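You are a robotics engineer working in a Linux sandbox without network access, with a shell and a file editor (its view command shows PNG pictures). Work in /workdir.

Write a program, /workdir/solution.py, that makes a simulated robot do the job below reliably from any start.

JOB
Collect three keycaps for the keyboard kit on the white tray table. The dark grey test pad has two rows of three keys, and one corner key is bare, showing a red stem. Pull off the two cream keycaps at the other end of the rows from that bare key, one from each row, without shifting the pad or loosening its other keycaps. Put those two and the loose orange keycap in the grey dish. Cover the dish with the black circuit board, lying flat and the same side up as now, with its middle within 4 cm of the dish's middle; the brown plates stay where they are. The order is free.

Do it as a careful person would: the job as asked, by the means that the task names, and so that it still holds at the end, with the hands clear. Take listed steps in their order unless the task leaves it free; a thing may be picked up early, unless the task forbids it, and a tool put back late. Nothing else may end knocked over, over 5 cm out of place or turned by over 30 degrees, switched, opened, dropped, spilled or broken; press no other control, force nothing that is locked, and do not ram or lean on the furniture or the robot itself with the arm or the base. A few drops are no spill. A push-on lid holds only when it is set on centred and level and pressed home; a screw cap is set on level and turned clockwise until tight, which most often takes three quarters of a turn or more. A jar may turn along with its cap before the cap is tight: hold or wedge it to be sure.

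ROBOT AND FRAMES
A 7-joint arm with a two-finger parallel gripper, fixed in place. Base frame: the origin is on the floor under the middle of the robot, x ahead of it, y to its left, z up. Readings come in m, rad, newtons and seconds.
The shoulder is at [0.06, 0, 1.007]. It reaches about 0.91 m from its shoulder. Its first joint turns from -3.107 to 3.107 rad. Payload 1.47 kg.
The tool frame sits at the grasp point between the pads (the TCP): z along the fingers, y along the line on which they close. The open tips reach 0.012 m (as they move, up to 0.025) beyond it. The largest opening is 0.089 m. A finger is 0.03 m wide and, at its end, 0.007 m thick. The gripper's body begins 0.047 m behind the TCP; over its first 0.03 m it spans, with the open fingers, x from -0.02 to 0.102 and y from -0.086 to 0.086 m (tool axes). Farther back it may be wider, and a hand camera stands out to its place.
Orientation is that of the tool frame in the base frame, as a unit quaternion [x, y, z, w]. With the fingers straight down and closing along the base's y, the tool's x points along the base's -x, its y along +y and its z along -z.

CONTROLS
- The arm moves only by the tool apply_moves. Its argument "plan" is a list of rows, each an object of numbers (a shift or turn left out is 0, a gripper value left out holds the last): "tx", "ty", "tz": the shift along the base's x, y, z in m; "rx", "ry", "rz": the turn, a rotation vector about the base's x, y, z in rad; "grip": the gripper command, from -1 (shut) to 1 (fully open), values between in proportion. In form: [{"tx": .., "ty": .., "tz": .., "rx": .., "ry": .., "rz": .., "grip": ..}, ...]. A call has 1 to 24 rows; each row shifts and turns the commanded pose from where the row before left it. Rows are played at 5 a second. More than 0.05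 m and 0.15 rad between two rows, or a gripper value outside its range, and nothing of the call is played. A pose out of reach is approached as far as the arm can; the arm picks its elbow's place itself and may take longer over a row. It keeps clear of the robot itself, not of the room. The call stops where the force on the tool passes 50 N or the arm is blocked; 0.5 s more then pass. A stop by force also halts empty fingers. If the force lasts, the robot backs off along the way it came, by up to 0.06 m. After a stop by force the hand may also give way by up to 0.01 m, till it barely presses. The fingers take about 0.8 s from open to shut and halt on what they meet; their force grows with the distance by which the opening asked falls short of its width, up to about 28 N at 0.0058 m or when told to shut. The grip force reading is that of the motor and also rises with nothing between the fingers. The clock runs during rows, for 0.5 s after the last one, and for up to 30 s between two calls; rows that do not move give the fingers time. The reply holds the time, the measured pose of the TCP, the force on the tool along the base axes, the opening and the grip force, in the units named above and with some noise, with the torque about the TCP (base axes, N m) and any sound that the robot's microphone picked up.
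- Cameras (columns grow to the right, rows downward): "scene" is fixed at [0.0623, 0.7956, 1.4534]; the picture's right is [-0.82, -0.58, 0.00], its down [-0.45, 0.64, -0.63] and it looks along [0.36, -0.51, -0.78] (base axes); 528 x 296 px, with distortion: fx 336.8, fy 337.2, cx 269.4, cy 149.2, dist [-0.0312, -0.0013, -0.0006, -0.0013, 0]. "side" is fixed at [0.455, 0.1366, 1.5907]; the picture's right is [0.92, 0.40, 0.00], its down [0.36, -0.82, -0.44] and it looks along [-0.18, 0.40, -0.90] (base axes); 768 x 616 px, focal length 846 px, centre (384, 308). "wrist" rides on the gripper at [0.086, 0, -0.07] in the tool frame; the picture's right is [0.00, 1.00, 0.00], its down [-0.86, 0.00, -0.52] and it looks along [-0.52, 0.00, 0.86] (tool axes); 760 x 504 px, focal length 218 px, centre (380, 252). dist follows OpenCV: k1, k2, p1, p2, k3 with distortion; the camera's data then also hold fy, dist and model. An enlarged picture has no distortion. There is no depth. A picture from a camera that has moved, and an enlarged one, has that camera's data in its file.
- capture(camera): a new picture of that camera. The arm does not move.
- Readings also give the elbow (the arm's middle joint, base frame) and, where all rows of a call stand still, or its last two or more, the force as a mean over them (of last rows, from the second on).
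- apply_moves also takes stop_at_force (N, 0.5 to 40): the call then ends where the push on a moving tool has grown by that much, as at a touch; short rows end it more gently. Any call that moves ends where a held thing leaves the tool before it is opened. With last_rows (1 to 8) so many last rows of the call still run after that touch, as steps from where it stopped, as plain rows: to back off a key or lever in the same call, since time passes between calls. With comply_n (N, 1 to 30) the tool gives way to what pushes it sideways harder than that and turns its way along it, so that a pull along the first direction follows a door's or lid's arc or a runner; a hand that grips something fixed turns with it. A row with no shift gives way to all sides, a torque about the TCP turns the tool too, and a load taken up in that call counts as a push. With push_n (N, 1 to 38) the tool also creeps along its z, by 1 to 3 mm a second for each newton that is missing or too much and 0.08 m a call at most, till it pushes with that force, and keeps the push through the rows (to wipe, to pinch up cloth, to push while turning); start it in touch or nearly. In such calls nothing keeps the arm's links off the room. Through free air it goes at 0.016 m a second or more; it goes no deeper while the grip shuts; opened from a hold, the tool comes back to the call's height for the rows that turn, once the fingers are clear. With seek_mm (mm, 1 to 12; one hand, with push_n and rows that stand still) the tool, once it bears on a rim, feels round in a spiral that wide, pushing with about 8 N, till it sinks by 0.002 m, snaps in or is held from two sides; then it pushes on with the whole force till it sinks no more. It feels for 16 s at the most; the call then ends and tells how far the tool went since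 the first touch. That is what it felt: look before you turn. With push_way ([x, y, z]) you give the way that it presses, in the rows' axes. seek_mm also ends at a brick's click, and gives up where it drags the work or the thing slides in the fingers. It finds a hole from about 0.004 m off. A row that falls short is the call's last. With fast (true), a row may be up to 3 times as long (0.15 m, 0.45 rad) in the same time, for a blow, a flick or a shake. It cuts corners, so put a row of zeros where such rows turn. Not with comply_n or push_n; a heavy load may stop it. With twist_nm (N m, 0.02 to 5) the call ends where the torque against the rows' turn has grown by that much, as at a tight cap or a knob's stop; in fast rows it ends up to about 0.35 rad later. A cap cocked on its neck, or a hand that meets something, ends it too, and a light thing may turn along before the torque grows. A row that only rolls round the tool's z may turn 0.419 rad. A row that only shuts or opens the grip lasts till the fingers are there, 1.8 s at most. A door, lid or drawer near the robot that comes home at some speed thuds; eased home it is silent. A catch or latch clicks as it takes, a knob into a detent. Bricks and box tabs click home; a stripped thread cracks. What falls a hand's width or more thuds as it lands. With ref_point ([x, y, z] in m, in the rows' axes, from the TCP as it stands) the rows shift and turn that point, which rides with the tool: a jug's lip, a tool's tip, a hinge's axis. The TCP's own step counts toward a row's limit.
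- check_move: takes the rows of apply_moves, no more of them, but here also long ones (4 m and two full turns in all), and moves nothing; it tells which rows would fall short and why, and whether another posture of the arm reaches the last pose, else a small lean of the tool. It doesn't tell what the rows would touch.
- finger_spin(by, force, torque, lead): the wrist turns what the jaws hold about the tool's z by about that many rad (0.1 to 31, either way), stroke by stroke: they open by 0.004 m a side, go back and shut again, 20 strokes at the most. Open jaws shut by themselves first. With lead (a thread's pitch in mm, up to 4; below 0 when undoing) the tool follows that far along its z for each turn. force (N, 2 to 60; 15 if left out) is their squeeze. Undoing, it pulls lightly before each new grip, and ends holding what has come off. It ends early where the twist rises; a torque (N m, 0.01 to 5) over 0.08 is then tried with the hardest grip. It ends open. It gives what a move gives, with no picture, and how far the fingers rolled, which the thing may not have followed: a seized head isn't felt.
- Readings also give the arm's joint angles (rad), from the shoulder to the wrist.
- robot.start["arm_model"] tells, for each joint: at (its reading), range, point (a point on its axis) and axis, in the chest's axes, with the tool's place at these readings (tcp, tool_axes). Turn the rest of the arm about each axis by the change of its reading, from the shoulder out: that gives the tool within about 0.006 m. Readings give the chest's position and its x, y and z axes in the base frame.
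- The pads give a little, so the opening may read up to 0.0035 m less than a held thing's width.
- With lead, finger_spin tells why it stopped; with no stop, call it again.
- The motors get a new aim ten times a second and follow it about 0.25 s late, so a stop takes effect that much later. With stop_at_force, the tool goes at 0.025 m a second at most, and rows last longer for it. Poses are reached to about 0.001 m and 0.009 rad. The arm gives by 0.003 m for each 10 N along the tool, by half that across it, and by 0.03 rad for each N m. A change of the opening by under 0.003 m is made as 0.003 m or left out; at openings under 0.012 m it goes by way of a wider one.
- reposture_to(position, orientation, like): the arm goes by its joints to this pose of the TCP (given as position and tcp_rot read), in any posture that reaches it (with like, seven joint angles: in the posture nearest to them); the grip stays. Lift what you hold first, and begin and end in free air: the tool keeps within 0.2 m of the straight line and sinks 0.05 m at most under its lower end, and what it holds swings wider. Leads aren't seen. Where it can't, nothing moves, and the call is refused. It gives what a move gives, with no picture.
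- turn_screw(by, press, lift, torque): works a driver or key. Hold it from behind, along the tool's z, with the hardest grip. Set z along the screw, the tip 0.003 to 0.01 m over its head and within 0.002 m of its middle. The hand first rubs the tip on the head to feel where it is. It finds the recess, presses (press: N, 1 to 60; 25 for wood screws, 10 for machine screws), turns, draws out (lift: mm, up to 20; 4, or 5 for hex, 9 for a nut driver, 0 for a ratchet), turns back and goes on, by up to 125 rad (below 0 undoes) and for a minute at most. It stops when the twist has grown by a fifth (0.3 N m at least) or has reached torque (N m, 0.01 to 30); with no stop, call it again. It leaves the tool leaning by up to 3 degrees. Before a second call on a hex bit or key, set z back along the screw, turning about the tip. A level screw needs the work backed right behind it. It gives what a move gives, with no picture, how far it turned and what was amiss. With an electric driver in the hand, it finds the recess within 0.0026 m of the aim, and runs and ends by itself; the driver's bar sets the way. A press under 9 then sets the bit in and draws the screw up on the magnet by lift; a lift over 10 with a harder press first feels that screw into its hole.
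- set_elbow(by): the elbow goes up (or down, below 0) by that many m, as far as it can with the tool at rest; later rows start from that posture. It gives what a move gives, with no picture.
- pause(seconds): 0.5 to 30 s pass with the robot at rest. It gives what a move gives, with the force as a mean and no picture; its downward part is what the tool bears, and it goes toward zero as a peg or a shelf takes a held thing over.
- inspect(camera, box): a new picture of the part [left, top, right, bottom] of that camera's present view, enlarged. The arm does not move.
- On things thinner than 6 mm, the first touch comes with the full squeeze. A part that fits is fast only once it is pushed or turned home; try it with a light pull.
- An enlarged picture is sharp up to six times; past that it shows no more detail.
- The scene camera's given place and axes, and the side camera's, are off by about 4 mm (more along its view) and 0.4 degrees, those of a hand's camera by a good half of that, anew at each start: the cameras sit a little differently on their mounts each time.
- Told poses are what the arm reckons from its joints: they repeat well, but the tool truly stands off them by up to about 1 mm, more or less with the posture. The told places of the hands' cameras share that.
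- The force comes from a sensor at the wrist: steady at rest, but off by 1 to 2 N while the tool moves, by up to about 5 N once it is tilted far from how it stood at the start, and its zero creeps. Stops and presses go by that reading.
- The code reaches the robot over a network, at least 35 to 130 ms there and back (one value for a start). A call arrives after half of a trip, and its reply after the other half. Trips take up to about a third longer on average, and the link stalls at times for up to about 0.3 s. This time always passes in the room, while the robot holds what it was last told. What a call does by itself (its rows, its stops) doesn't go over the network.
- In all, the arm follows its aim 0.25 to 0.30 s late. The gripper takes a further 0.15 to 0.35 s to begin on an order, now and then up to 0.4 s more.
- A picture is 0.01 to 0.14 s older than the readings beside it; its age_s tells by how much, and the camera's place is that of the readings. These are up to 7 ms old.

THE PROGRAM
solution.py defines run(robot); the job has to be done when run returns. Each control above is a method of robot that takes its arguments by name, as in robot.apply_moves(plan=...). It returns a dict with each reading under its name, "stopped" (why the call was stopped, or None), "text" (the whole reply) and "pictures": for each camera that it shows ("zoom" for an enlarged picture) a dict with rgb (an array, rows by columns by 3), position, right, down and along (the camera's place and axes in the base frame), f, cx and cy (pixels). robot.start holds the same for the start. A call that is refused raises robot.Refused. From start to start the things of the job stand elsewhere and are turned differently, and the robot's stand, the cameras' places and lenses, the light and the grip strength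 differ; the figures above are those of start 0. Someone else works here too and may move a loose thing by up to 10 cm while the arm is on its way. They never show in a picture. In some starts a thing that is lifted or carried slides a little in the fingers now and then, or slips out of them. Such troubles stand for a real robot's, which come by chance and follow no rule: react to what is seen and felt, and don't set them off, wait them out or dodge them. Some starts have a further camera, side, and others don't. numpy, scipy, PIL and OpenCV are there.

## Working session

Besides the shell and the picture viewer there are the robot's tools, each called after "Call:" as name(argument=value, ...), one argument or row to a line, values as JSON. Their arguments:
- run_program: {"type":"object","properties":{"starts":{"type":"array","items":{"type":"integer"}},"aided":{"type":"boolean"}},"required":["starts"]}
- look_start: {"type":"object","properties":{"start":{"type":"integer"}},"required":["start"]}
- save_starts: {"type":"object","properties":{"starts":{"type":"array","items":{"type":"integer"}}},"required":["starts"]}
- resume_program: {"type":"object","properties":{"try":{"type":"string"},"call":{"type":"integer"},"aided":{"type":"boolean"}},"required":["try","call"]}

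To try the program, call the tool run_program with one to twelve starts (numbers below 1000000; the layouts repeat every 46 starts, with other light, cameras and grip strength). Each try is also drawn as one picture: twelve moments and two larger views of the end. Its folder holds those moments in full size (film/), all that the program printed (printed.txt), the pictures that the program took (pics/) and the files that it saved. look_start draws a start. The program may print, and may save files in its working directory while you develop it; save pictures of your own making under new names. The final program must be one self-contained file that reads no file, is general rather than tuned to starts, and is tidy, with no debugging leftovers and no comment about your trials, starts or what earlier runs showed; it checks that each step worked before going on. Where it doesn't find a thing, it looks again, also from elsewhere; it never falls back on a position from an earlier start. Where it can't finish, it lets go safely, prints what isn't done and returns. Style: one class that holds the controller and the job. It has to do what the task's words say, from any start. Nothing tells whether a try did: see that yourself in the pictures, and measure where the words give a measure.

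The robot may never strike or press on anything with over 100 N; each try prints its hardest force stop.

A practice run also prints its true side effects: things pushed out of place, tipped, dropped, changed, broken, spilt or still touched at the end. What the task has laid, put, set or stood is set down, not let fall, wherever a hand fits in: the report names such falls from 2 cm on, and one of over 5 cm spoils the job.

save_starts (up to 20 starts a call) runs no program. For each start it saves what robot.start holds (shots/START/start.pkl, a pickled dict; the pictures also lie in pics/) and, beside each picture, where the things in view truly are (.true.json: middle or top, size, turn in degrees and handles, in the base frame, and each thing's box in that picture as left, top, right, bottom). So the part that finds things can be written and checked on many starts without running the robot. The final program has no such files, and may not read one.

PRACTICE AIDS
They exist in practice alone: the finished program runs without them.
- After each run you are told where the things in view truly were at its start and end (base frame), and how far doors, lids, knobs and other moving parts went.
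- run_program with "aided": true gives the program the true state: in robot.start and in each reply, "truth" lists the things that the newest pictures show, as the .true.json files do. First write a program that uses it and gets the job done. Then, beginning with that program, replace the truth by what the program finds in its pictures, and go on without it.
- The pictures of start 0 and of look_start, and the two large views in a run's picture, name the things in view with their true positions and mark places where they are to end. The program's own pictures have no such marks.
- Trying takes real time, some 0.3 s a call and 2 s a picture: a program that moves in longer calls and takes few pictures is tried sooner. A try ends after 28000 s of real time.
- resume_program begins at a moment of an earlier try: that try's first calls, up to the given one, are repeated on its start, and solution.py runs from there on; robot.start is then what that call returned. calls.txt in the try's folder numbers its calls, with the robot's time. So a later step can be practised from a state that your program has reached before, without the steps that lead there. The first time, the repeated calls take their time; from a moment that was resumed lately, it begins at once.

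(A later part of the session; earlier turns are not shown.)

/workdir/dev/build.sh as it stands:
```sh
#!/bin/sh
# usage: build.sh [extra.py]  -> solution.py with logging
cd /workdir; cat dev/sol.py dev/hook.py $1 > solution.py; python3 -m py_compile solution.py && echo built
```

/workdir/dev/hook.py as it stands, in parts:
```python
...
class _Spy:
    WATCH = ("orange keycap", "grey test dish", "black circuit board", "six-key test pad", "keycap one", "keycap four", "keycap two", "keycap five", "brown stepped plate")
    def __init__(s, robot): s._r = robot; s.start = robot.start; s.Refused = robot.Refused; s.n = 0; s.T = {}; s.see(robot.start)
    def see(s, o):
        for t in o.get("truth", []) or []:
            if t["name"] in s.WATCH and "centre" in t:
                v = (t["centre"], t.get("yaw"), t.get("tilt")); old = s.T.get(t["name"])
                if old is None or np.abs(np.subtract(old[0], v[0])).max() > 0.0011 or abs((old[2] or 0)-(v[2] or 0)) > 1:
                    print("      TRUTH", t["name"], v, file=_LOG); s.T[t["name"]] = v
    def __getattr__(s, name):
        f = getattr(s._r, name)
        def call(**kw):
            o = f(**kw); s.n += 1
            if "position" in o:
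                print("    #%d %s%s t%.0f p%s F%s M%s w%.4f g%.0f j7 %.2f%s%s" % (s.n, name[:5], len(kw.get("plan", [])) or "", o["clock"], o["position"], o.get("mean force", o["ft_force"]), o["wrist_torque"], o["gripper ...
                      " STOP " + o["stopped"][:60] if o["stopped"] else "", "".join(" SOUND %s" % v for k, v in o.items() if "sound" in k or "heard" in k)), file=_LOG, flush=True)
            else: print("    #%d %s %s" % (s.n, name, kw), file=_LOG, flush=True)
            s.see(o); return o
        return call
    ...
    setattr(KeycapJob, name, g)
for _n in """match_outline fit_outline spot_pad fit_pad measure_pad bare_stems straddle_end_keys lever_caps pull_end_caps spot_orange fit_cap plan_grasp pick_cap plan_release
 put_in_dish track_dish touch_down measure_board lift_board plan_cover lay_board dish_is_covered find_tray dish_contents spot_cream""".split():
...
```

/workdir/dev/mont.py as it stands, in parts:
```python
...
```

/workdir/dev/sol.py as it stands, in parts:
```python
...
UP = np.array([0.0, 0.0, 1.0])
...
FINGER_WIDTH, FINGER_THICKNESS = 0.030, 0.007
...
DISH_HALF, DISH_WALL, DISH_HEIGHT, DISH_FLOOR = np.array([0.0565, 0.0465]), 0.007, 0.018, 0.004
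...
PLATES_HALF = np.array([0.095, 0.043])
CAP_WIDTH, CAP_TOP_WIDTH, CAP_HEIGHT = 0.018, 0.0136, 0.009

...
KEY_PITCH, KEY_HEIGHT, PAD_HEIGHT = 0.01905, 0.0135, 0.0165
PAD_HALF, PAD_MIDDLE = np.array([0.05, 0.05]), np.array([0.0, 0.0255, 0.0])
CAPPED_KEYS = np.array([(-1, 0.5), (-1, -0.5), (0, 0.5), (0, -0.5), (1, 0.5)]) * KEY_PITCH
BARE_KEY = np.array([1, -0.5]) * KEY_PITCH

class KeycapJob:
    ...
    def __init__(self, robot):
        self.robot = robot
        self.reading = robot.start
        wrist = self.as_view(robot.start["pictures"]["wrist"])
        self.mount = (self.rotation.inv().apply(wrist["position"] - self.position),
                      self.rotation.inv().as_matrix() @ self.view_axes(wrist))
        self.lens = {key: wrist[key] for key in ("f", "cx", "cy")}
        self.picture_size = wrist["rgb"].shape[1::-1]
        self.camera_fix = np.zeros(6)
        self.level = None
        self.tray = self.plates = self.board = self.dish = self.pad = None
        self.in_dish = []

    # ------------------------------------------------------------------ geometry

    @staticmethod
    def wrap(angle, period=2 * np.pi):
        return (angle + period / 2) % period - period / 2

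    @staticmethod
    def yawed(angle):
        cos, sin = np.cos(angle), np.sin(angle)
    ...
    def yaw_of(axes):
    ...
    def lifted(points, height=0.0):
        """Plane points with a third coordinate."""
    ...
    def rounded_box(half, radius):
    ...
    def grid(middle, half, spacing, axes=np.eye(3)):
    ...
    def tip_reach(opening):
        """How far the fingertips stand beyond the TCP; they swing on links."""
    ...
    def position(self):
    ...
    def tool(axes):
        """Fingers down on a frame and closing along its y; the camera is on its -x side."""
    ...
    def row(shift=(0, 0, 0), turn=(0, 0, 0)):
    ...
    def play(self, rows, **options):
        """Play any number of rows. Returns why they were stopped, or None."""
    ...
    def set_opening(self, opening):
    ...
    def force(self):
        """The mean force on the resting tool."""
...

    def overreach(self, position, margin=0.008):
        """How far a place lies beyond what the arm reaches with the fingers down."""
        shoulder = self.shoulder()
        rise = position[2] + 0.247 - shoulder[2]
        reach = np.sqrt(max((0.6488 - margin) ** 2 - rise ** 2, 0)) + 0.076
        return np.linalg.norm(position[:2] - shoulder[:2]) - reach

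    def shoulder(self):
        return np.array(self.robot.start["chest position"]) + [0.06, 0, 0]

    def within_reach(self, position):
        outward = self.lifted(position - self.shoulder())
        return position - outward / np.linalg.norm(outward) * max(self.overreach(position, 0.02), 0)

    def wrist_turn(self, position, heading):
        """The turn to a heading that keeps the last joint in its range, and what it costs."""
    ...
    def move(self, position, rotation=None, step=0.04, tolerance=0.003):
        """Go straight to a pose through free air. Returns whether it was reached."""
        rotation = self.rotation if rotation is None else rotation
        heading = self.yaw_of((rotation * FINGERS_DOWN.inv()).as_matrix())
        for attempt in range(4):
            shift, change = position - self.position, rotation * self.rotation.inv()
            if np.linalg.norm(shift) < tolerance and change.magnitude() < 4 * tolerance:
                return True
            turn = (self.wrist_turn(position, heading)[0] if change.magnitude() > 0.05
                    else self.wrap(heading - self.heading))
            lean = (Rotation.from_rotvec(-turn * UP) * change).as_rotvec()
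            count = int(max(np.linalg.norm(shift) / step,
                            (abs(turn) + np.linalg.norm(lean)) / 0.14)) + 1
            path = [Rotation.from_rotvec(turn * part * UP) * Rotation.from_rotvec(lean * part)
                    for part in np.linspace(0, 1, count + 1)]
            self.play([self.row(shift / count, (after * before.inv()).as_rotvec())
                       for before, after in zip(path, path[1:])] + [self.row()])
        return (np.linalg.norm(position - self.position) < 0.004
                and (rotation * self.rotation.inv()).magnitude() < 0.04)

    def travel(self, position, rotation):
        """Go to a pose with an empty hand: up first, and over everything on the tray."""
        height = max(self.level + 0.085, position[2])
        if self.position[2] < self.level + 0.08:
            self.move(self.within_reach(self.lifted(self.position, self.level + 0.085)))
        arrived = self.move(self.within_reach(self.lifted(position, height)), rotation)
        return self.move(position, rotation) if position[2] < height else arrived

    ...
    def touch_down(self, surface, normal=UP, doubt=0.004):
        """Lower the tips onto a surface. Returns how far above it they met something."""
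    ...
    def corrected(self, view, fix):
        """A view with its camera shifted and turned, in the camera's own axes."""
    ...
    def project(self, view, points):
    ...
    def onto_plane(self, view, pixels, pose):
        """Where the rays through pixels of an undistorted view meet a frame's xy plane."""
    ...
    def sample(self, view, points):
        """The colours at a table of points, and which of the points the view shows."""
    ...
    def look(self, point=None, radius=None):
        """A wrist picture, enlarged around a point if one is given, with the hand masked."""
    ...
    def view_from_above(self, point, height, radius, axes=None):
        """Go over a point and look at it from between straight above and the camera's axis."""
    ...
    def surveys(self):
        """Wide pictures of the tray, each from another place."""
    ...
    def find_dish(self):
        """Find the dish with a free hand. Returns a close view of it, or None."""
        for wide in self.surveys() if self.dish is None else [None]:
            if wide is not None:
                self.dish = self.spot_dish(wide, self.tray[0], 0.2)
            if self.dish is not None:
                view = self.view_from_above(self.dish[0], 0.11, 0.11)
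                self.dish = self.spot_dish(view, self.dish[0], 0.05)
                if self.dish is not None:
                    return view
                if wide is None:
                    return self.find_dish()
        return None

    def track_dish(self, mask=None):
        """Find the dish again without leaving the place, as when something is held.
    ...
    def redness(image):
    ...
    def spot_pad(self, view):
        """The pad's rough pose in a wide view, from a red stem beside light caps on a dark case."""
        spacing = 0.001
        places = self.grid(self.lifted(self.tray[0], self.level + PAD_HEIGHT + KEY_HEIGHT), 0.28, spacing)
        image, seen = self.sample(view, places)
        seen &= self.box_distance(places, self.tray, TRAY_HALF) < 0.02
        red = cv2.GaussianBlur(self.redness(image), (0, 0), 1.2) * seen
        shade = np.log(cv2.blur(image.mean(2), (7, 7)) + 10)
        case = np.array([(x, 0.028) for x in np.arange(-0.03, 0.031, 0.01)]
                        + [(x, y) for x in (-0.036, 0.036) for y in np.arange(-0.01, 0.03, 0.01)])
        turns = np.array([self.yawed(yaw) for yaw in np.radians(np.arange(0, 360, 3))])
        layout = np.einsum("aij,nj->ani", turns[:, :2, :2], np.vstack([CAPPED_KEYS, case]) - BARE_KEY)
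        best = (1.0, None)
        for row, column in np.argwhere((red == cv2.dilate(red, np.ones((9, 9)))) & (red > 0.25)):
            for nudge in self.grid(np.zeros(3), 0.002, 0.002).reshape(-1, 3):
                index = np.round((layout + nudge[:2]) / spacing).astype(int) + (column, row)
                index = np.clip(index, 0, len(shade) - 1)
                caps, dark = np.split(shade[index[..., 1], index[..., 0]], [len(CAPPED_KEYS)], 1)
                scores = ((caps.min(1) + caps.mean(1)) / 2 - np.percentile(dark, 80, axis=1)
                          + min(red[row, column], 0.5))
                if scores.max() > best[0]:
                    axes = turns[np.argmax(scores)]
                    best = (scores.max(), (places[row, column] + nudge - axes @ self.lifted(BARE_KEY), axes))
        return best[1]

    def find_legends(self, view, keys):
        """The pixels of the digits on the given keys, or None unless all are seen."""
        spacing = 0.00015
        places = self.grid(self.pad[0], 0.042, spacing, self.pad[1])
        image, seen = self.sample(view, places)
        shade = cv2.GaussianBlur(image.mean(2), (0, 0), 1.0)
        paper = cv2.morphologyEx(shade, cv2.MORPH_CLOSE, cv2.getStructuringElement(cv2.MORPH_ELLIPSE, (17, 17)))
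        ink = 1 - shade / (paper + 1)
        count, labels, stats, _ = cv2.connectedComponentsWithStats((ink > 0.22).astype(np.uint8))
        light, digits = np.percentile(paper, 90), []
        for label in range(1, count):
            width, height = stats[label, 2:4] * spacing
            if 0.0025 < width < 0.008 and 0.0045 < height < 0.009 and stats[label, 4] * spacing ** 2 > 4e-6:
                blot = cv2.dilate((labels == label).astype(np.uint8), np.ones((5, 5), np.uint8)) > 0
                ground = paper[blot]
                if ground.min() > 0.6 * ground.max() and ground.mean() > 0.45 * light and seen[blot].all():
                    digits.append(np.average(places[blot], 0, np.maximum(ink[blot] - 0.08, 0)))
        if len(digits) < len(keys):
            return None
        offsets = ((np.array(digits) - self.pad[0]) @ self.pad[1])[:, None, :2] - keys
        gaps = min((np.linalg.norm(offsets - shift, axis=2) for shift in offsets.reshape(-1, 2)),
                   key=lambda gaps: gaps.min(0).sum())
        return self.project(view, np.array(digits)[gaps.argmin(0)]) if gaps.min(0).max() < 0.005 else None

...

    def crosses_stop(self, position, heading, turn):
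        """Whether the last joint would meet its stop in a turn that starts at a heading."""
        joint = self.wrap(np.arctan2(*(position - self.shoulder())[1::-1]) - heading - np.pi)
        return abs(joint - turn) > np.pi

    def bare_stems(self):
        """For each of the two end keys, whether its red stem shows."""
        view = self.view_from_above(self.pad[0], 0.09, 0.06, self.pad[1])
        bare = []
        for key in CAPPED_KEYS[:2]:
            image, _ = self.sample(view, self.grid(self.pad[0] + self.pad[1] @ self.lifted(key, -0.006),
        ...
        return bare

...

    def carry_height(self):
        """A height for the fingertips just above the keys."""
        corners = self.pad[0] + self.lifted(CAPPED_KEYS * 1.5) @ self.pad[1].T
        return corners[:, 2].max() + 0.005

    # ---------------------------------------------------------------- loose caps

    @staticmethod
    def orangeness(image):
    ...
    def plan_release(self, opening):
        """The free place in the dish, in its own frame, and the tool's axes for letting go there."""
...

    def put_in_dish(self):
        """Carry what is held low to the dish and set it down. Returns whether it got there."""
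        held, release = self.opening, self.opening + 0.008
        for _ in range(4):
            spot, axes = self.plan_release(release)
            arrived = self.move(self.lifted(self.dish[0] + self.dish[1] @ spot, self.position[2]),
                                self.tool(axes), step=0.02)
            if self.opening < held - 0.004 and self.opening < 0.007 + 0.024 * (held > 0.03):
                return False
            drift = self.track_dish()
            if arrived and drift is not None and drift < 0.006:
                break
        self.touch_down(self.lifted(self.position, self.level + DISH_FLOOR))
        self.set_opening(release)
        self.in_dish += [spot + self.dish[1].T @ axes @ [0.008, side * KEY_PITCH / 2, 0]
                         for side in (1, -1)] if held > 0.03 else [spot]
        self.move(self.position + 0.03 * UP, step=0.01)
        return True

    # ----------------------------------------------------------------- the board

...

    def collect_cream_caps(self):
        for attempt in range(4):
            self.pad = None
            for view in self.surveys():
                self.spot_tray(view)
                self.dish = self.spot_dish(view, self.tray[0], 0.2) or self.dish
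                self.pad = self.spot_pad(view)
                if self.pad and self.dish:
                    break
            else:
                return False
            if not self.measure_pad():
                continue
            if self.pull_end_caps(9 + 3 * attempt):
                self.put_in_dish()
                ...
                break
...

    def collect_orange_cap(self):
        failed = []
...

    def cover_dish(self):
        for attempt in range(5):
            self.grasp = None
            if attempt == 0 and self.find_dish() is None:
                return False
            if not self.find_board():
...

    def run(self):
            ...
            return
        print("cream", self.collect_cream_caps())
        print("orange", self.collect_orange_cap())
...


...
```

```bash
cd /workdir; cp dev/sol.py dev/sol_v1.py; python3 - <<'EOF'
import re
s=open('dev/sol.py').read()
def rep(a,b,new):
    "replace from def a up to def b"
    global s
    i=s.index(a); j=s.index(b,i); s=s[:i]+new+s[j:]
def sub(a,b):
    global s
    assert s.count(a)==1,(a,s.count(a)); s=s.replace(a,b)
sub("CAP_WIDTH, CAP_TOP_WIDTH, CAP_HEIGHT = 0.018, 0.0136, 0.009","CAP_WIDTH, CAP_TOP_WIDTH, CAP_HEIGHT = 0.018, 0.014, 0.009")
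sub("""CAPPED_KEYS = np.array([(-1, 0.5), (-1, -0.5), (0, 0.5), (0, -0.5), (1, 0.5)]) * KEY_PITCH
""","""END_KEYS = np.array([(-1, -0.5), (-1, 0.5)]) * KEY_PITCH
OTHER_KEYS = np.array([(0, -0.5), (0, 0.5), (1, 0.5)]) * KEY_PITCH
""")
sub("""        self.in_dish = []
""","""        self.grasp = None
        self.in_dish = []
""")
rep("    def overreach(","    def shoulder(",'''    def overreach(self, position, pointing=-UP, margin=0.008):
        """How far a place lies beyond what the arm reaches with its fingers pointing so."""
        to_shoulder = self.shoulder() - position + 0.247 * pointing
        along = to_shoulder @ pointing
        return np.hypot(along, np.linalg.norm(to_shoulder - along * pointing) - 0.076) - 0.6488 + margin

''')
sub("max(self.overreach(position, 0.02), 0)","max(self.overreach(position, margin=0.02), 0)")
sub("""            if np.linalg.norm(shift) < tolerance and change.magnitude() < 4 * tolerance:
                return True
""","""            slack = tolerance if attempt < 2 else max(tolerance, 0.0015)
            if np.linalg.norm(shift) < slack and change.magnitude() < max(4 * slack, 0.01):
                return True
""")
sub('''    def travel(self''','''    def pivot(self, point, turn, shift, count):
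        """Turn the tool about a point and shift it, in several rows."""
        arm, step, rows = point - self.position, Rotation.from_rotvec(turn / count), []
        for _ in range(count):
            rows.append(self.row(arm - step.apply(arm) + shift / count, turn / count))
            arm = step.apply(arm)
        self.play(rows)

    def travel(self''')
sub('''        case = np.array([(x, 0.028) for x in np.arange(-0.03, 0.031, 0.01)]
''','''        case = np.array([(x, y) for x in np.arange(-0.03, 0.031, 0.01) for y in (0.028, 0.058)]
''')
s=s.replace("np.vstack([CAPPED_KEYS, case])","np.vstack([OTHER_KEYS, case])").replace("[len(CAPPED_KEYS)], 1)","[len(OTHER_KEYS)], 1)")
sub("np.percentile(dark, 80, axis=1)","np.percentile(dark, 90, axis=1)")
sub('''    def find_legends(self, view, keys):
        """The pixels of the digits on the given keys, or None unless all are seen."""''','''    def find_legends(self, view):
        """The pixels of the digits that a view shows on the pad, and their keys."""''')
rep("        if len(digits) < len(keys):","    def crosses_stop(",'''        keys = np.vstack([END_KEYS, OTHER_KEYS])
        offsets = ((np.reshape(digits, (-1, 3)) - self.pad[0]) @ self.pad[1])[:, None, :2] - keys
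        pairs = max((np.argwhere(np.linalg.norm(offsets - shift, axis=2) < 0.003)
                     for shift in offsets.reshape(-1, 2) if np.linalg.norm(shift) < KEY_PITCH / 2),
                    key=len, default=np.zeros((0, 2), int))
        return self.project(view, np.reshape(digits, (-1, 3))[pairs[:, 0]]), keys[pairs[:, 1]]

    def fit_pad(self, sightings):
        """Fit the pad's pose together with the wrist camera's true place on its mount.

        Returns the usual misfit of the digits, the pose and the change to the camera.
        """
        def moved(change):
            return self.pad[0] + change[6:9], Rotation.from_rotvec(change[9:]).as_matrix() @ self.pad[1]

        def misfit(change):
            gaps = [self.onto_plane(self.corrected(view, change[:6]), pixels, moved(change)) - keys
                    for view, pixels, keys in sightings]
            return np.r_[np.vstack(gaps).ravel() / 0.0002,
                         (self.camera_fix + change[:6]) / ([0.002] * 3 + [0.004] * 3)]

        fit = least_squares(misfit, np.zeros(12), x_scale=0.001)
        fit = least_squares(misfit, fit.x, x_scale=0.001, loss="cauchy", f_scale=1.5)
        return 0.0002 * np.median(np.abs(fit.fun[:-6])), moved(fit.x), fit.x[:6]

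    def measure_pad(self):
        """Look at the keys from three sides; this also calibrates the wrist camera."""
        middle, yaw = self.pad[0], self.yaw_of(self.pad[1])
        side = min((1, -1), key=lambda side: self.wrist_turn(middle, yaw)[1]
                   + 9 * self.crosses_stop(middle, yaw, side * np.pi))
        sightings = []
        for turn, height in ((0, 0.12), (0, 0.06), (np.pi / 2, 0.06), (np.pi, 0.06)):
            self.travel(self.within_reach(middle + height * UP), self.tool(self.yawed(yaw + side * turn)))
            view = self.look(middle, 0.05)
            pixels, keys = self.find_legends(view)
            if len(keys) >= 3:
                sightings.append((view, pixels, keys))
        if len(sightings) < 3:
            return False
        misfit, pose, change = self.fit_pad(sightings)
        if misfit > 0.0004:
            return False
        self.pad = pose
        self.camera_fix = self.camera_fix + change
        return True

''')
rep("    def bare_stems(","    def carry_height(",'''    def track_pad(self, view, least):
        """Follow a small shift of the pad in a close view. Returns whether it is still there."""
        pixels, keys = self.find_legends(view)
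        if len(keys) < least:
            return False
        shifts = self.onto_plane(view, pixels, self.pad) - keys
        shift = np.median(shifts, axis=0)
        if np.linalg.norm(shift) > 0.005 or np.median(np.linalg.norm(shifts - shift, axis=1)) > 0.0008:
            return False
        self.pad = self.pad[0] + self.pad[1] @ self.lifted(shift), self.pad[1]
        return True

    def find_pad(self):
        """Find and measure the pad. Returns a close view of its keys, or None."""
        if self.pad:
            view = self.view_from_above(self.pad[0], 0.08, 0.05, self.pad[1])
            if self.track_pad(view, 3):
                return view
        for wide in self.surveys():
            self.pad = self.spot_pad(wide)
            if self.pad and self.measure_pad():
                return self.look(self.pad[0], 0.05)
        self.pad = None
        return None

    def capped_ends(self, view):
        """The end keys whose red stems do not show."""
        def red_area(key):
            stem = self.pad[0] + self.pad[1] @ self.lifted(key, -0.006)
            image, _ = self.sample(view, self.grid(stem, 0.007, 0.0005, self.pad[1]))
            return (self.redness(image) > 0.35).sum() * 0.0005 ** 2

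        return [key for key in END_KEYS if red_area(key) < 0.3 * red_area(BARE_KEY)]

    def plan_pull(self, capped, failed):
        """Choose an end key, the free side of it that the hand leans to, and the lean.

        Beside another cap, only a strong lean lets one finger past the top edge
        while the other gets below the skirt.
        """
        along, across, normal = self.pad[1].T
        options = []
        for key in capped:
            top, side = self.pad[0] + self.pad[1] @ self.lifted(key), np.sign(key[1])
            leans = [26] if len(capped) == 2 else [15, 12, 9]
            ways = [(side * across, -along, lean, 0.1 * side + abs(lean - leans[0]) / 2) for lean in leans]
            for outward, aside, lean, cost in ways + [(-along, side * across, 26, 2)]:
                lean = np.radians(lean)
                pointing = -np.cos(lean) * normal - np.sin(lean) * outward
                cost += 1000 * max(self.overreach(top - 0.035 * pointing, pointing), 0)
                cost += sum(1.5 for old, way in failed if (old == key).all() and way @ outward > 0.9)
                options.append((cost, key, outward, aside, lean))
        return min(options, key=lambda option: option[0])[1:]

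    def pinch_cap(self, key, outward, aside, lean):
        """Pinch a seated cap with a leaning hand whose lower fingertip stands on the pad's case.

        Returns whether the cap is held.
        """
        normal, opening = self.pad[1][:, 2], 0.0225
        tilt = Rotation.from_rotvec(lean * np.cross(normal, outward))
        pointing, closing = tilt.apply(-normal), tilt.apply(outward)
        middle = (CAP_WIDTH - CAP_TOP_WIDTH) / 4 * np.cos(lean) + CAP_HEIGHT / 2 * np.sin(lean)
        corner = middle + opening / 2 + FINGER_THICKNESS
        depth = (KEY_HEIGHT - corner * np.sin(lean)) / np.cos(lean) + 0.0006

        def tips():
            return (self.pad[0] + self.pad[1] @ self.lifted(key) + 0.007 * aside
                    + middle * closing + depth * pointing)

        def short_of(distance):
            return tips() - (distance + self.tip_reach(opening)) * pointing

        axes = np.array([aside, np.cross(normal, aside), normal]).T
        rotation = tilt * self.tool(min((axes, axes @ self.yawed(np.pi)), key=lambda choice: (
            self.wrist_turn(tips(), self.yaw_of(choice))[1] + 5 * (choice[:, 0] @ aside < 0))))
        self.set_opening(opening)
        if not (self.move(short_of(0.03), rotation, step=0.02, tolerance=0.0015)
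                and self.track_pad(self.look(self.pad[0], 0.045), 2)
                and self.move(short_of(depth + 0.003), rotation, step=0.008, tolerance=0.0007)):
            return False
        error = self.touch_down(tips(), -pointing, 0.005)
        if not -0.0045 < error < 0.003:
            return False
        self.play([self.row(((opening - CAP_WIDTH) / 2 * np.tan(lean) + 0.0002) * pointing)])
        self.set_opening(0.011)
        if 0.0145 < self.opening < 0.0205:
            return True
        self.set_opening(opening)
        return False

    def rock_cap_loose(self, outward, angle):
        """Lever the pinched cap about the fingertip on the case, then draw it off its stem.

        Returns whether it came free of the pad.
        """
        normal, start, rotation = self.pad[1][:, 2], self.position, self.rotation
        turn, cap = angle * np.cross(normal, outward), self.tips
        closing = Rotation.from_rotvec(np.pi / 2 * turn / -angle).apply(-self.rotation.apply(UP)) * -1
        self.pivot(cap + (self.opening / 2 + FINGER_THICKNESS) * closing, turn, np.zeros(3), 4)
        self.pivot(cap + 0.003 * normal, -turn, 0.002 * normal, 3)
        self.play([self.row(0.0015 * normal)] * 3)
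        if (self.force() - self.free_force) @ normal > -1.4:
            return True
        self.move(start, rotation, step=0.001, tolerance=0.0007)
        return False

    def pull_cap(self, capped, failed):
        """Pull one end cap. Returns whether it hangs in the upright hand, clear of the keys."""
        key, outward, aside, lean = self.plan_pull(capped, failed)
        failed.append((key, outward))
        pulled = self.pinch_cap(key, outward, aside, lean)
        if pulled and not any(self.rock_cap_loose(outward, np.radians(angle)) for angle in (5, 8)):
            self.set_opening(0.0225)
            pulled = False
        if not pulled:
            self.move(self.position - 0.025 * self.rotation.apply(UP), step=0.008)
            return False
        self.move(self.position + (self.carry_height() + 0.004 - self.tips[2]) * UP, step=0.005)
        self.move(self.lifted(self.tips, self.carry_height() + self.tip_reach(self.opening)),
                  self.tool(self.yawed(self.heading)), step=0.02)
        return self.opening > 0.0125

''')
rep("    def carry_height(","    # ------",'''    def carry_height(self):
        """A height for the fingertips that lets a held cap just clear the keys."""
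        if self.pad is None:
            return self.level + PAD_HEIGHT + KEY_HEIGHT + 0.011
        corners = self.pad[0] + self.lifted(self.rounded_box(KEY_PITCH * np.array([1.5, 1]), 0)) @ self.pad[1].T
        return corners[:, 2].max() + 0.011

''')
sub('''        error = self.touch_down(tips(), -pointing, 0.005)
''','''        self.free_force = self.force()
        error = self.touch_down(tips(), -pointing, 0.005)
''')
sub('''        closing = Rotation.from_rotvec(np.pi / 2 * turn / -angle).apply(-self.rotation.apply(UP)) * -1
''','''        closing = self.rotation.apply([0, 1, 0])
        closing *= np.sign(closing @ outward)
''')
sub("        self.grasp = None\n        self.in_dish","        self.grasp = self.free_force = None\n        self.in_dish")
rep("    def put_in_dish(","    # ------",'''    def put_in_dish(self):
        """Carry the held cap low to the dish and set it down. Returns whether it got there."""
        held = self.opening
        release = held + 0.007
        for _ in range(4):
            spot, axes = self.plan_release(release)
            arrived = self.move(self.lifted(self.dish[0] + self.dish[1] @ spot, self.position[2]),
                                self.tool(axes), step=0.02)
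            if self.opening < 0.0125 < held:
                return False
            drift = self.track_dish()
            if arrived and drift is not None and drift < 0.006:
                break
        self.touch_down(self.lifted(self.position, self.level + DISH_FLOOR), doubt=0.008)
        self.set_opening(release)
        self.in_dish.append(spot + self.dish[1].T @ axes @ [0, 0, 0])
        self.move(self.position + 0.03 * UP, step=0.01)
        return True

''')
rep("    def collect_cream_caps(","    def collect_orange_cap(",'''    def collect_cream_caps(self):
        failed = []
        for attempt in range(9):
            view = self.find_pad()
            if view is None:
                return False
            capped = self.capped_ends(view)
            if not capped:
                return True
            if self.pull_cap(capped, failed):
                self.put_in_dish()
        return False

''')
sub('''        print("cream", self''','''        self.find_dish()
        print("cream", self''')
open('dev/sol.py','w').write(s)
h=open('dev/hook.py').read()
h=h.replace("bare_stems straddle_end_keys lever_caps pull_end_caps","capped_ends track_pad plan_pull pinch_cap rock_cap_loose pull_cap").replace(', "brown stepped plate")',')')
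open('dev/hook.py','w').write(h)
EOF
dev/build.sh
```

```text
built
```

Call:
run_program(
  starts=[2],
  aided=true,
)

```text
start 2: the program ran to its end; ended at 430 s after 306 calls; force stops 0; side effects: none; picture: runs/023_start2/film.png
truly, at the start (base frame, m): keycap four middle [0.501, 0.415, 0.765], turned 0.0 degrees; test dish top [0.405, 0.5, 0.744], turned -90.0 degrees; keycap one middle [0.501, 0.434, 0.765], turned 0.0 degrees; orange keycap middle [0.409, 0.385, 0.744], turned -156.0 degrees; black circuit board middle [0.287, 0.518, 0.747], turned -90.0 degrees; grey test dish middle [0.405, 0.5, 0.749], turned -90.0 degrees; six-key test pad middle [0.52, 0.45, 0.751], turned 0.0 degrees; keycap five middle [0.52, 0.415, 0.765], turned 0.0 degrees; keycap two middle [0.52, 0.434, 0.765], turned 0.0 degrees; test key six middle [0.539, 0.415, 0.762], slid to -0.0 (shut 0.0, open 0.004); keycap three middle [0.539, 0.434, 0.765], turned 0.0 degrees; brown stepped plate middle [0.286, 0.516, 0.744], turned -90.0 degrees; brown stepped plate middle [0.286, 0.516, 0.741], turned -90.0 degrees; six-key test pad cord middle [0.53, 0.535, 0.766]; six-key test pad plug middle [0.52, 0.6, 0.761], turned 0.0 degrees; flat pin box middle [0.656, 0.418, 0.703], turned -110.0 degrees
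truly, at the end (base frame, m): keycap four middle [0.428, 0.523, 0.748], turned 0.0 degrees; test dish top [0.405, 0.5, 0.744], turned -90.0 degrees; keycap one middle [0.398, 0.521, 0.748], turned -1.0 degrees; orange keycap middle [0.488, 0.493, 0.76], turned -3.0 degrees; black circuit board middle [0.284, 0.522, 0.747], turned -89.0 degrees; grey test dish middle [0.405, 0.5, 0.749], turned -90.0 degrees; six-key test pad middle [0.52, 0.452, 0.751], turned -1.0 degrees; brown stepped plate middle [0.286, 0.516, 0.744], turned -90.0 degrees; brown stepped plate middle [0.286, 0.516, 0.741], turned -90.0 degrees; narrow red and cream diode strip middle [0.284, 0.655, 0.742], turned -177.0 degrees; audio jack middle [0.243, 0.657, 0.743], turned -97.0 degrees; reset switch middle [0.235, 0.665, 0.743], turned -114.0 degrees; wide clear parts bag middle [0.286, 0.683, 0.743]; brass standoff middle [0.242, 0.679, 0.742], turned -85.0 degrees; 12-way socket strip middle [0.235, 0.687, 0.742], turned -89.0 degrees; 12-way socket strip middle [0.248, 0.692, 0.742], turned -83.0 degrees
truly, parts that move: test key six slides from 0 (shut) to 4 (open) mm: -0 at the start, -0 to -0 on the way, -0 at the end; test key four slides from 0 (shut) to 4 (open) mm: -0 at the start, -0 to -0 on the way, -0 at the end; test key one slides from 0 (shut) to 4 (open) mm: -0 at the start, -0 to -0 on the way, -0 at the end
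cream True
orange False
cover False
t=430 calls=306 level=0.7390984542018334
```

```bash
cd /workdir; cat > dev/lg.sh <<'EOF'
#!/bin/sh
# usage: lg.sh run [from_call to_call]  : compact log
r=$(ls -d /workdir/runs/$1* | tail -1)
if [ -z "$2" ]; then awk '/^    #/{n=$1; if ($0 ~ /SOUND|left the tool/) {s=$0; sub(/.*(SOUND|STOP)/,"",s); print "   " n " " substr(s,1,50)}; next} /^match_outline|^fit_outline/{next} {print n, $0}' $r/log.txt | cut -c1-170
else awk -v a=$2 -v b=$3 '/^    #/{n=substr($1,2)+0} n>=a && n<=b' $r/log.txt | sed 's/stopped in row/row/; s/the force on the tool changed by as much/touch/' | cut -c1-190; fi
EOF
chmod +x dev/lg.sh; dev/lg.sh 023 | grep -v "TRUTH keycap" | head -120
```

```text
       TRUTH orange keycap ([0.409, 0.385, 0.744], -156.0, 0)
       TRUTH black circuit board ([0.287, 0.518, 0.747], -90.0, 0)
       TRUTH grey test dish ([0.405, 0.5, 0.749], -90.0, 0)
       TRUTH six-key test pad ([0.52, 0.45, 0.751], 0.0, 0)
#3 find_tray -> True
#9 spot_pad -> ([0.5167, 0.4277, 0.7691],A(-3.0,tilt 0.0))
#17 fit_pad -> (0.0001,([0.5208, 0.4253, 0.7692],A(0.2,tilt 0.6)),[-0.0011, -0.0006, -0.0003, 0.0009, -0.0034, -0.0011])
#17 measure_pad -> True
#18 capped_ends -> ([-0.019, -0.0095],[-0.019, 0.0095])
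#18 plan_pull -> ([-0.019, -0.0095],[0.0042, -1.0, -0.009],[-1.0, -0.0041, -0.0046],0.4538)
#21 track_pad -> True
#26 touch_down -> 0.0012
#28 pinch_cap -> True
   #29  pop
#32 rock_cap_loose -> True
#34 pull_cap -> True
#34 plan_release -> ([0.021, -0.015, 0.0],A(180.0,tilt 0.0))
#36 track_dish -> 0.0030
#38 touch_down -> 0.0071
#40 put_in_dish -> True
#43 track_pad -> True
#43 capped_ends -> ([-0.019, 0.0095])
#43 plan_pull -> ([-0.019, 0.0095],[-0.0042, 1.0, 0.009],[-1.0, -0.0041, -0.0046],0.2618)
#46 track_pad -> True
#50 touch_down -> 0.0010
#52 pinch_cap -> True
   #53  pop
#56 rock_cap_loose -> True
#58 pull_cap -> True
#58 plan_release -> ([-0.021, -0.015, 0.0],A(180.0,tilt 0.0))
#60 track_dish -> 0.0894
#60 plan_release -> ([-0.024, -0.009, 0.0],A(180.0,tilt 0.0))
#62 track_dish -> 0.0903
#62 plan_release -> ([-0.021, -0.015, 0.0],A(180.0,tilt 0.0))
#64 track_dish -> 0.0000
#66 touch_down -> 0.0032
#68 put_in_dish -> True
#71 track_pad -> True
#71 capped_ends -> ()
#73 spot_orange -> [0.4123, 0.3912, 0.7451]
#76 fit_cap -> (0.8928,[0.4099, 0.3859, 0.7391],0.4744)
#76 plan_grasp -> ([0.409, 0.3876, 0.7391],A(117.2,tilt 0.0),0.0260)
#80       TRUTH orange keycap ([0.369, 0.39, 0.744], -155.0, 0)
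#81       TRUTH orange keycap ([0.336, 0.394, 0.744], -156.0, 0)
#81 pick_cap -> False
#84 spot_orange -> [0.3413, 0.3992, 0.7451]
#87 fit_cap -> (0.8934,[0.3375, 0.3949, 0.7391],0.4659)
#87 plan_grasp -> ([0.3375, 0.3949, 0.7391],A(116.7,tilt 0.0),0.0260)
#92 fit_cap -> (0.8427,[0.3371, 0.3948, 0.7391],0.4174)
#97 touch_down -> 0.0016
#99       TRUTH orange keycap ([0.338, 0.395, 0.745], -153.0, 1)
#100       TRUTH orange keycap ([0.338, 0.395, 0.784], -153.0, 1)
#100 pick_cap -> True
#100 plan_release -> ([-0.006, 0.018, 0.0],A(180.0,tilt 0.0))
#101       TRUTH orange keycap ([0.39, 0.494, 0.784], -90.0, 1)
#102 track_dish -> 0.1194
#102 plan_release -> ([0.036, 0.03, 0.0],A(-93.0,tilt 0.0))
#103       TRUTH orange keycap ([0.488, 0.497, 0.783], -3.0, 1)
#104 track_dish -> 0.1199
#104 plan_release -> ([-0.006, 0.018, 0.0],A(180.0,tilt 0.0))
#105       TRUTH orange keycap ([0.39, 0.495, 0.784], -90.0, 1)
#106 track_dish -> 0.1194
#106 plan_release -> ([0.036, 0.03, 0.0],A(-93.0,tilt 0.0))
#107       TRUTH orange keycap ([0.489, 0.499, 0.784], -3.0, 1)
#108 track_dish -> 0.1194
#109       TRUTH orange keycap ([0.489, 0.499, 0.761], -3.0, 1)
#109 touch_down -> 0.0140
#111 put_in_dish -> True
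#114 spot_orange -> [0.4923, 0.4992, 0.7451]
#117 fit_cap -> (0.8797,[0.4904, 0.5001, 0.7562],1.4882)
#117 plan_grasp -> ([0.4904, 0.5001, 0.7562],A(175.3,tilt 0.0),0.0260)
#122 fit_cap -> (0.8681,[0.4907, 0.5004, 0.7562],-0.0630)
#126 touch_down -> 0.0004
#128       TRUTH orange keycap ([0.489, 0.5, 0.761], -4.0, 4)
#128       TRUTH six-key test pad ([0.52, 0.452, 0.751], -1.0, 0)
#129       TRUTH orange keycap ([0.489, 0.501, 0.784], -4.0, 4)
#129 pick_cap -> True
#129 plan_release -> ([-0.006, 0.018, 0.0],A(180.0,tilt 0.0))
#130       TRUTH orange keycap ([0.388, 0.495, 0.784], 0.0, 4)
#131 track_dish -> 0.1189
#131 plan_release -> ([0.036, 0.03, 0.0],A(-93.0,tilt 0.0))
#132       TRUTH orange keycap ([0.489, 0.498, 0.784], 87.0, 4)
#133 track_dish -> 0.1189
#133 plan_release -> ([-0.006, 0.018, 0.0],A(180.0,tilt 0.0))
#134       TRUTH orange keycap ([0.388, 0.496, 0.784], 0.0, 3)
#135 track_dish -> 0.1194
#135 plan_release -> ([0.036, 0.03, 0.0],A(-93.0,tilt 0.0))
#136       TRUTH orange keycap ([0.489, 0.497, 0.783], 87.0, 4)
#137 track_dish -> 0.1208
#138       TRUTH orange keycap ([0.489, 0.498, 0.761], 87.0, 4)
#138 touch_down -> 0.0148
#139       TRUTH orange keycap ([0.489, 0.498, 0.76], 87.0, 0)
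#140 put_in_dish -> True
#143 spot_orange -> [0.4913, 0.5022, 0.7451]
#146 fit_cap -> (0.9046,[0.4899, 0.498, 0.7562],1.5708)
#146 plan_grasp -> ([0.4899, 0.498, 0.7562],A(90.0,tilt 0.0),0.0260)
#151 fit_cap -> (0.9041,[0.4888, 0.497, 0.7562],1.5714)
#156 touch_down -> 0.0005
#158       TRUTH orange keycap ([0.488, 0.498, 0.761], 90.0, 4)
#159       TRUTH orange keycap ([0.488, 0.498, 0.784], 90.0, 4)
#159 pick_cap -> True
#159 plan_release -> ([-0.024, 0.018, 0.0],A(180.0,tilt 0.0))
#160       TRUTH orange keycap ([0.39, 0.475, 0.784], 180.0, 4)
#161 track_dish -> 0.2053
#161 plan_release -> ([0.036, 0.03, 0.0],A(180.0,tilt 0.0))
#162       TRUTH orange keycap ([0.564, 0.485, 0.784], 180.0, 4)
#163 track_dish -> 0.0109
#163 plan_release -> ([0.036, 0.03, 0.0],A(180.0,tilt 0.0))
#164       TRUTH orange keycap ([0.572, 0.482, 0.784], 180.0, 4)
#165 track_dish -> 0.0454
#165 plan_release -> ([0.0, -0.03, 0.0],A(180.0,tilt 0.0))
   #166  thud
#166       TRUTH orange keycap ([0.544, 0.386, 0.745], -159.0, 2)
#166 put_in_dish -> False
#167       TRUTH orange keycap ([0.544, 0.386, 0.744], -159.0, 0)
#169 spot_orange -> [0.5423, 0.3912, 0.7451]
#172 fit_cap -> (0.8924,[0.545, 0.3865, 0.7391],0.4169)
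#172 plan_grasp -> ([0.5452, 0.3825, 0.7391],A(93.9,tilt 0.0),0.0311)
#177 fit_cap -> (0.9104,[0.5442, 0.3866, 0.7391],0.3589)
#181 touch_down -> 0.0016
```

```bash
cd /workdir; dev/lg.sh 023 | grep -v "TRUTH keycap" | tail -n +150 | head -70; grep -n "capture" runs/023_start2/calls.txt | head -30 | tr '\n' ';'; ls runs/023_start2/pics/*wrist.png | head -20
```

```text
#247 track_dish -> 0.0000
#247 dish_is_covered -> False
#247 plan_cover -> (0.0030,[0.4073, 0.5017, 0.7571],A(90.0,tilt 0.0))
#256 touch_down -> 0.0007
#261       TRUTH black circuit board ([0.287, 0.52, 0.747], -89.0, 0)
#263 lift_board -> False
#269 measure_board -> True
#270 track_dish -> 0.0030
#270 dish_is_covered -> False
#270 plan_cover -> (0.0030,[0.4043, 0.5017, 0.7571],A(90.0,tilt 0.0))
#278 touch_down -> 0.0009
#284       TRUTH black circuit board ([0.285, 0.521, 0.747], -89.0, 0)
#284 lift_board -> False
#290 measure_board -> True
#291 track_dish -> 0.0030
#291 dish_is_covered -> False
#291 plan_cover -> (0.0030,[0.4073, 0.5017, 0.7571],A(90.0,tilt 0.0))
#299 touch_down -> 0.0012
#306 lift_board -> False
2:2 5.0 s capture;5:5 8.4 s capture;9:9 12.2 s capture;36:36 48.4 s capture;60:60 82.6 s capture;62:62 84.9 s capture;64:64 87.1 s capture;73:73 101.9 s capture;84:84 116.3 s capture;102:102 142.9 s capture;104:104 146.9 s capture;106:106 150.8 s capture;108:108 154.8 s capture;114:114 165.8 s capture;131:131 189.2 s capture;133:133 193.3 s capture;135:135 197.3 s capture;137:137 201.2 s capture;143:143 212.2 s capture;161:161 240.2 s capture;163:163 243.8 s capture;165:165 245.7 s capture;169:169 251.8 s capture;186:186 279.4 s capture;188:188 283.4 s capture;190:190 287.4 s capture;192:192 291.4 s capture;206:206 309.0 s capture;225:225 332.2 s capture;229:229 336.6 s capture;runs/023_start2/pics/000_wrist.png
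runs/023_start2/pics/002_wrist.png
runs/023_start2/pics/006_wrist.png
runs/023_start2/pics/011_wrist.png
runs/023_start2/pics/044_wrist.png
runs/023_start2/pics/074_wrist.png
runs/023_start2/pics/076_wrist.png
runs/023_start2/pics/078_wrist.png
runs/023_start2/pics/090_wrist.png
runs/023_start2/pics/103_wrist.png
runs/023_start2/pics/125_wrist.png
runs/023_start2/pics/127_wrist.png
runs/023_start2/pics/130_wrist.png
runs/023_start2/pics/132_wrist.png
runs/023_start2/pics/139_wrist.png
runs/023_start2/pics/159_wrist.png
runs/023_start2/pics/161_wrist.png
runs/023_start2/pics/163_wrist.png
runs/023_start2/pics/166_wrist.png
runs/023_start2/pics/173_wrist.png
```

```bash
cd /workdir; P=runs/023_start2/pics; python3 dev/mont.py dev/m.png 2 760 $P/011_wrist.png $P/044_wrist.png $P/074_wrist.png $P/125_wrist.png; dev/lg.sh 023 247 264
```

```text
    #247 capture {'camera': 'wrist'}
match_outline -> (0.8107,([0.4073, 0.5017, 0.7571],A(90.0,tilt 0.0)))
track_dish -> 0.0000
dish_is_covered -> False
plan_cover -> (0.0030,[0.4073, 0.5017, 0.7571],A(90.0,tilt 0.0))
    #248 apply2 t360 p[0.2461, 0.4971, 0.8661] F[0.55, 0.52, 0.11] M[-0.07, 0.05, 0.01] w0.0660 g0 j7 -0.29
    #249 apply3 t361 p[0.286, 0.5225, 0.8242] F[0.7, 0.5, 0.1] M[-0.06, 0.1, -0.01] w0.0660 g0 j7 -0.31
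    #250 apply2 t362 p[0.285, 0.522, 0.7912] F[0.7, 0.7, 0.2] M[-0.09, 0.1, 0.0] w0.0660 g0 j7 -0.29
    #251 capture {'camera': 'wrist'}
fit_outline -> (0.8623,([0.2855, 0.5192, 0.7467],A(92.9,tilt 0.0)))
    #252 apply3 t364 p[0.2866, 0.5228, 0.775] F[0.6, 0.4, 0.3] M[-0.04, 0.09, 0.0] w0.0660 g0 j7 -0.28
    #253 apply2 t365 p[0.2865, 0.5228, 0.7752] F[0.7, 0.4, 0.1] M[-0.05, 0.1, 0.0] w0.0660 g0 j7 -0.28
    #254 pause t366 p[0.2865, 0.5228, 0.7751] F[0.73, 0.32, 0.19] M[-0.03, 0.1, 0.0] w0.0660 g0 j7 -0.28
    #255 apply3 t367 p[0.286, 0.5219, 0.7703] F[0.2, 0.3, 0.0] M[-0.04, 0.02, 0.0] w0.0660 g0 j7 -0.28
    #256 apply16 t370 p[0.2863, 0.5224, 0.7673] F[0.4, 0.6, 1.2] M[-0.07, 0.06, 0.0] w0.0660 g0 j7 -0.27 STOP row 10: touch 
touch_down -> 0.0007
    #257 apply1 t371 p[0.286, 0.5223, 0.7698] F[0.6, 0.3, 0.3] M[-0.03, 0.09, 0.0] w0.0660 g0 j7 -0.27
    #258 apply2 t372 p[0.2859, 0.5223, 0.7697] F[0.67, 0.56, 0.08] M[-0.12, 0.11, 0.0] w0.0840 g0 j7 -0.27
    #259 apply4 t374 p[0.2857, 0.5224, 0.7622] F[0.6, 0.7, 0.4] M[-0.09, 0.08, 0.0] w0.0840 g0 j7 -0.27
    #260 apply2 t375 p[0.2857, 0.5225, 0.7623] F[0.6, 0.7, 0.5] M[-0.1, 0.09, 0.0] w0.0840 g0 j7 -0.27
    #261 apply2 t376 p[0.2872, 0.524, 0.7662] F[1.14, 0.45, 3.74] M[-0.02, 0.19, -0.02] w0.0689 g2 j7 -0.28
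      TRUTH black circuit board ([0.287, 0.52, 0.747], -89.0, 0)
    #262 pause t378 p[0.2872, 0.524, 0.7662] F[1.52, 0.9, 5.5] M[-0.01, 0.23, -0.01] w0.0689 g2 j7 -0.28
    #263 apply2 t379 p[0.2871, 0.5239, 0.7665] F[0.77, 0.29, 0.23] M[-0.02, 0.11, 0.0] w0.0888 g0 j7 -0.28
lift_board -> False
    #264 apply3 t381 p[0.2859, 0.5223, 0.8208] F[0.6, 0.3, 0.1] M[-0.04, 0.07, 0.0] w0.0888 g0 j7 -0.30
```

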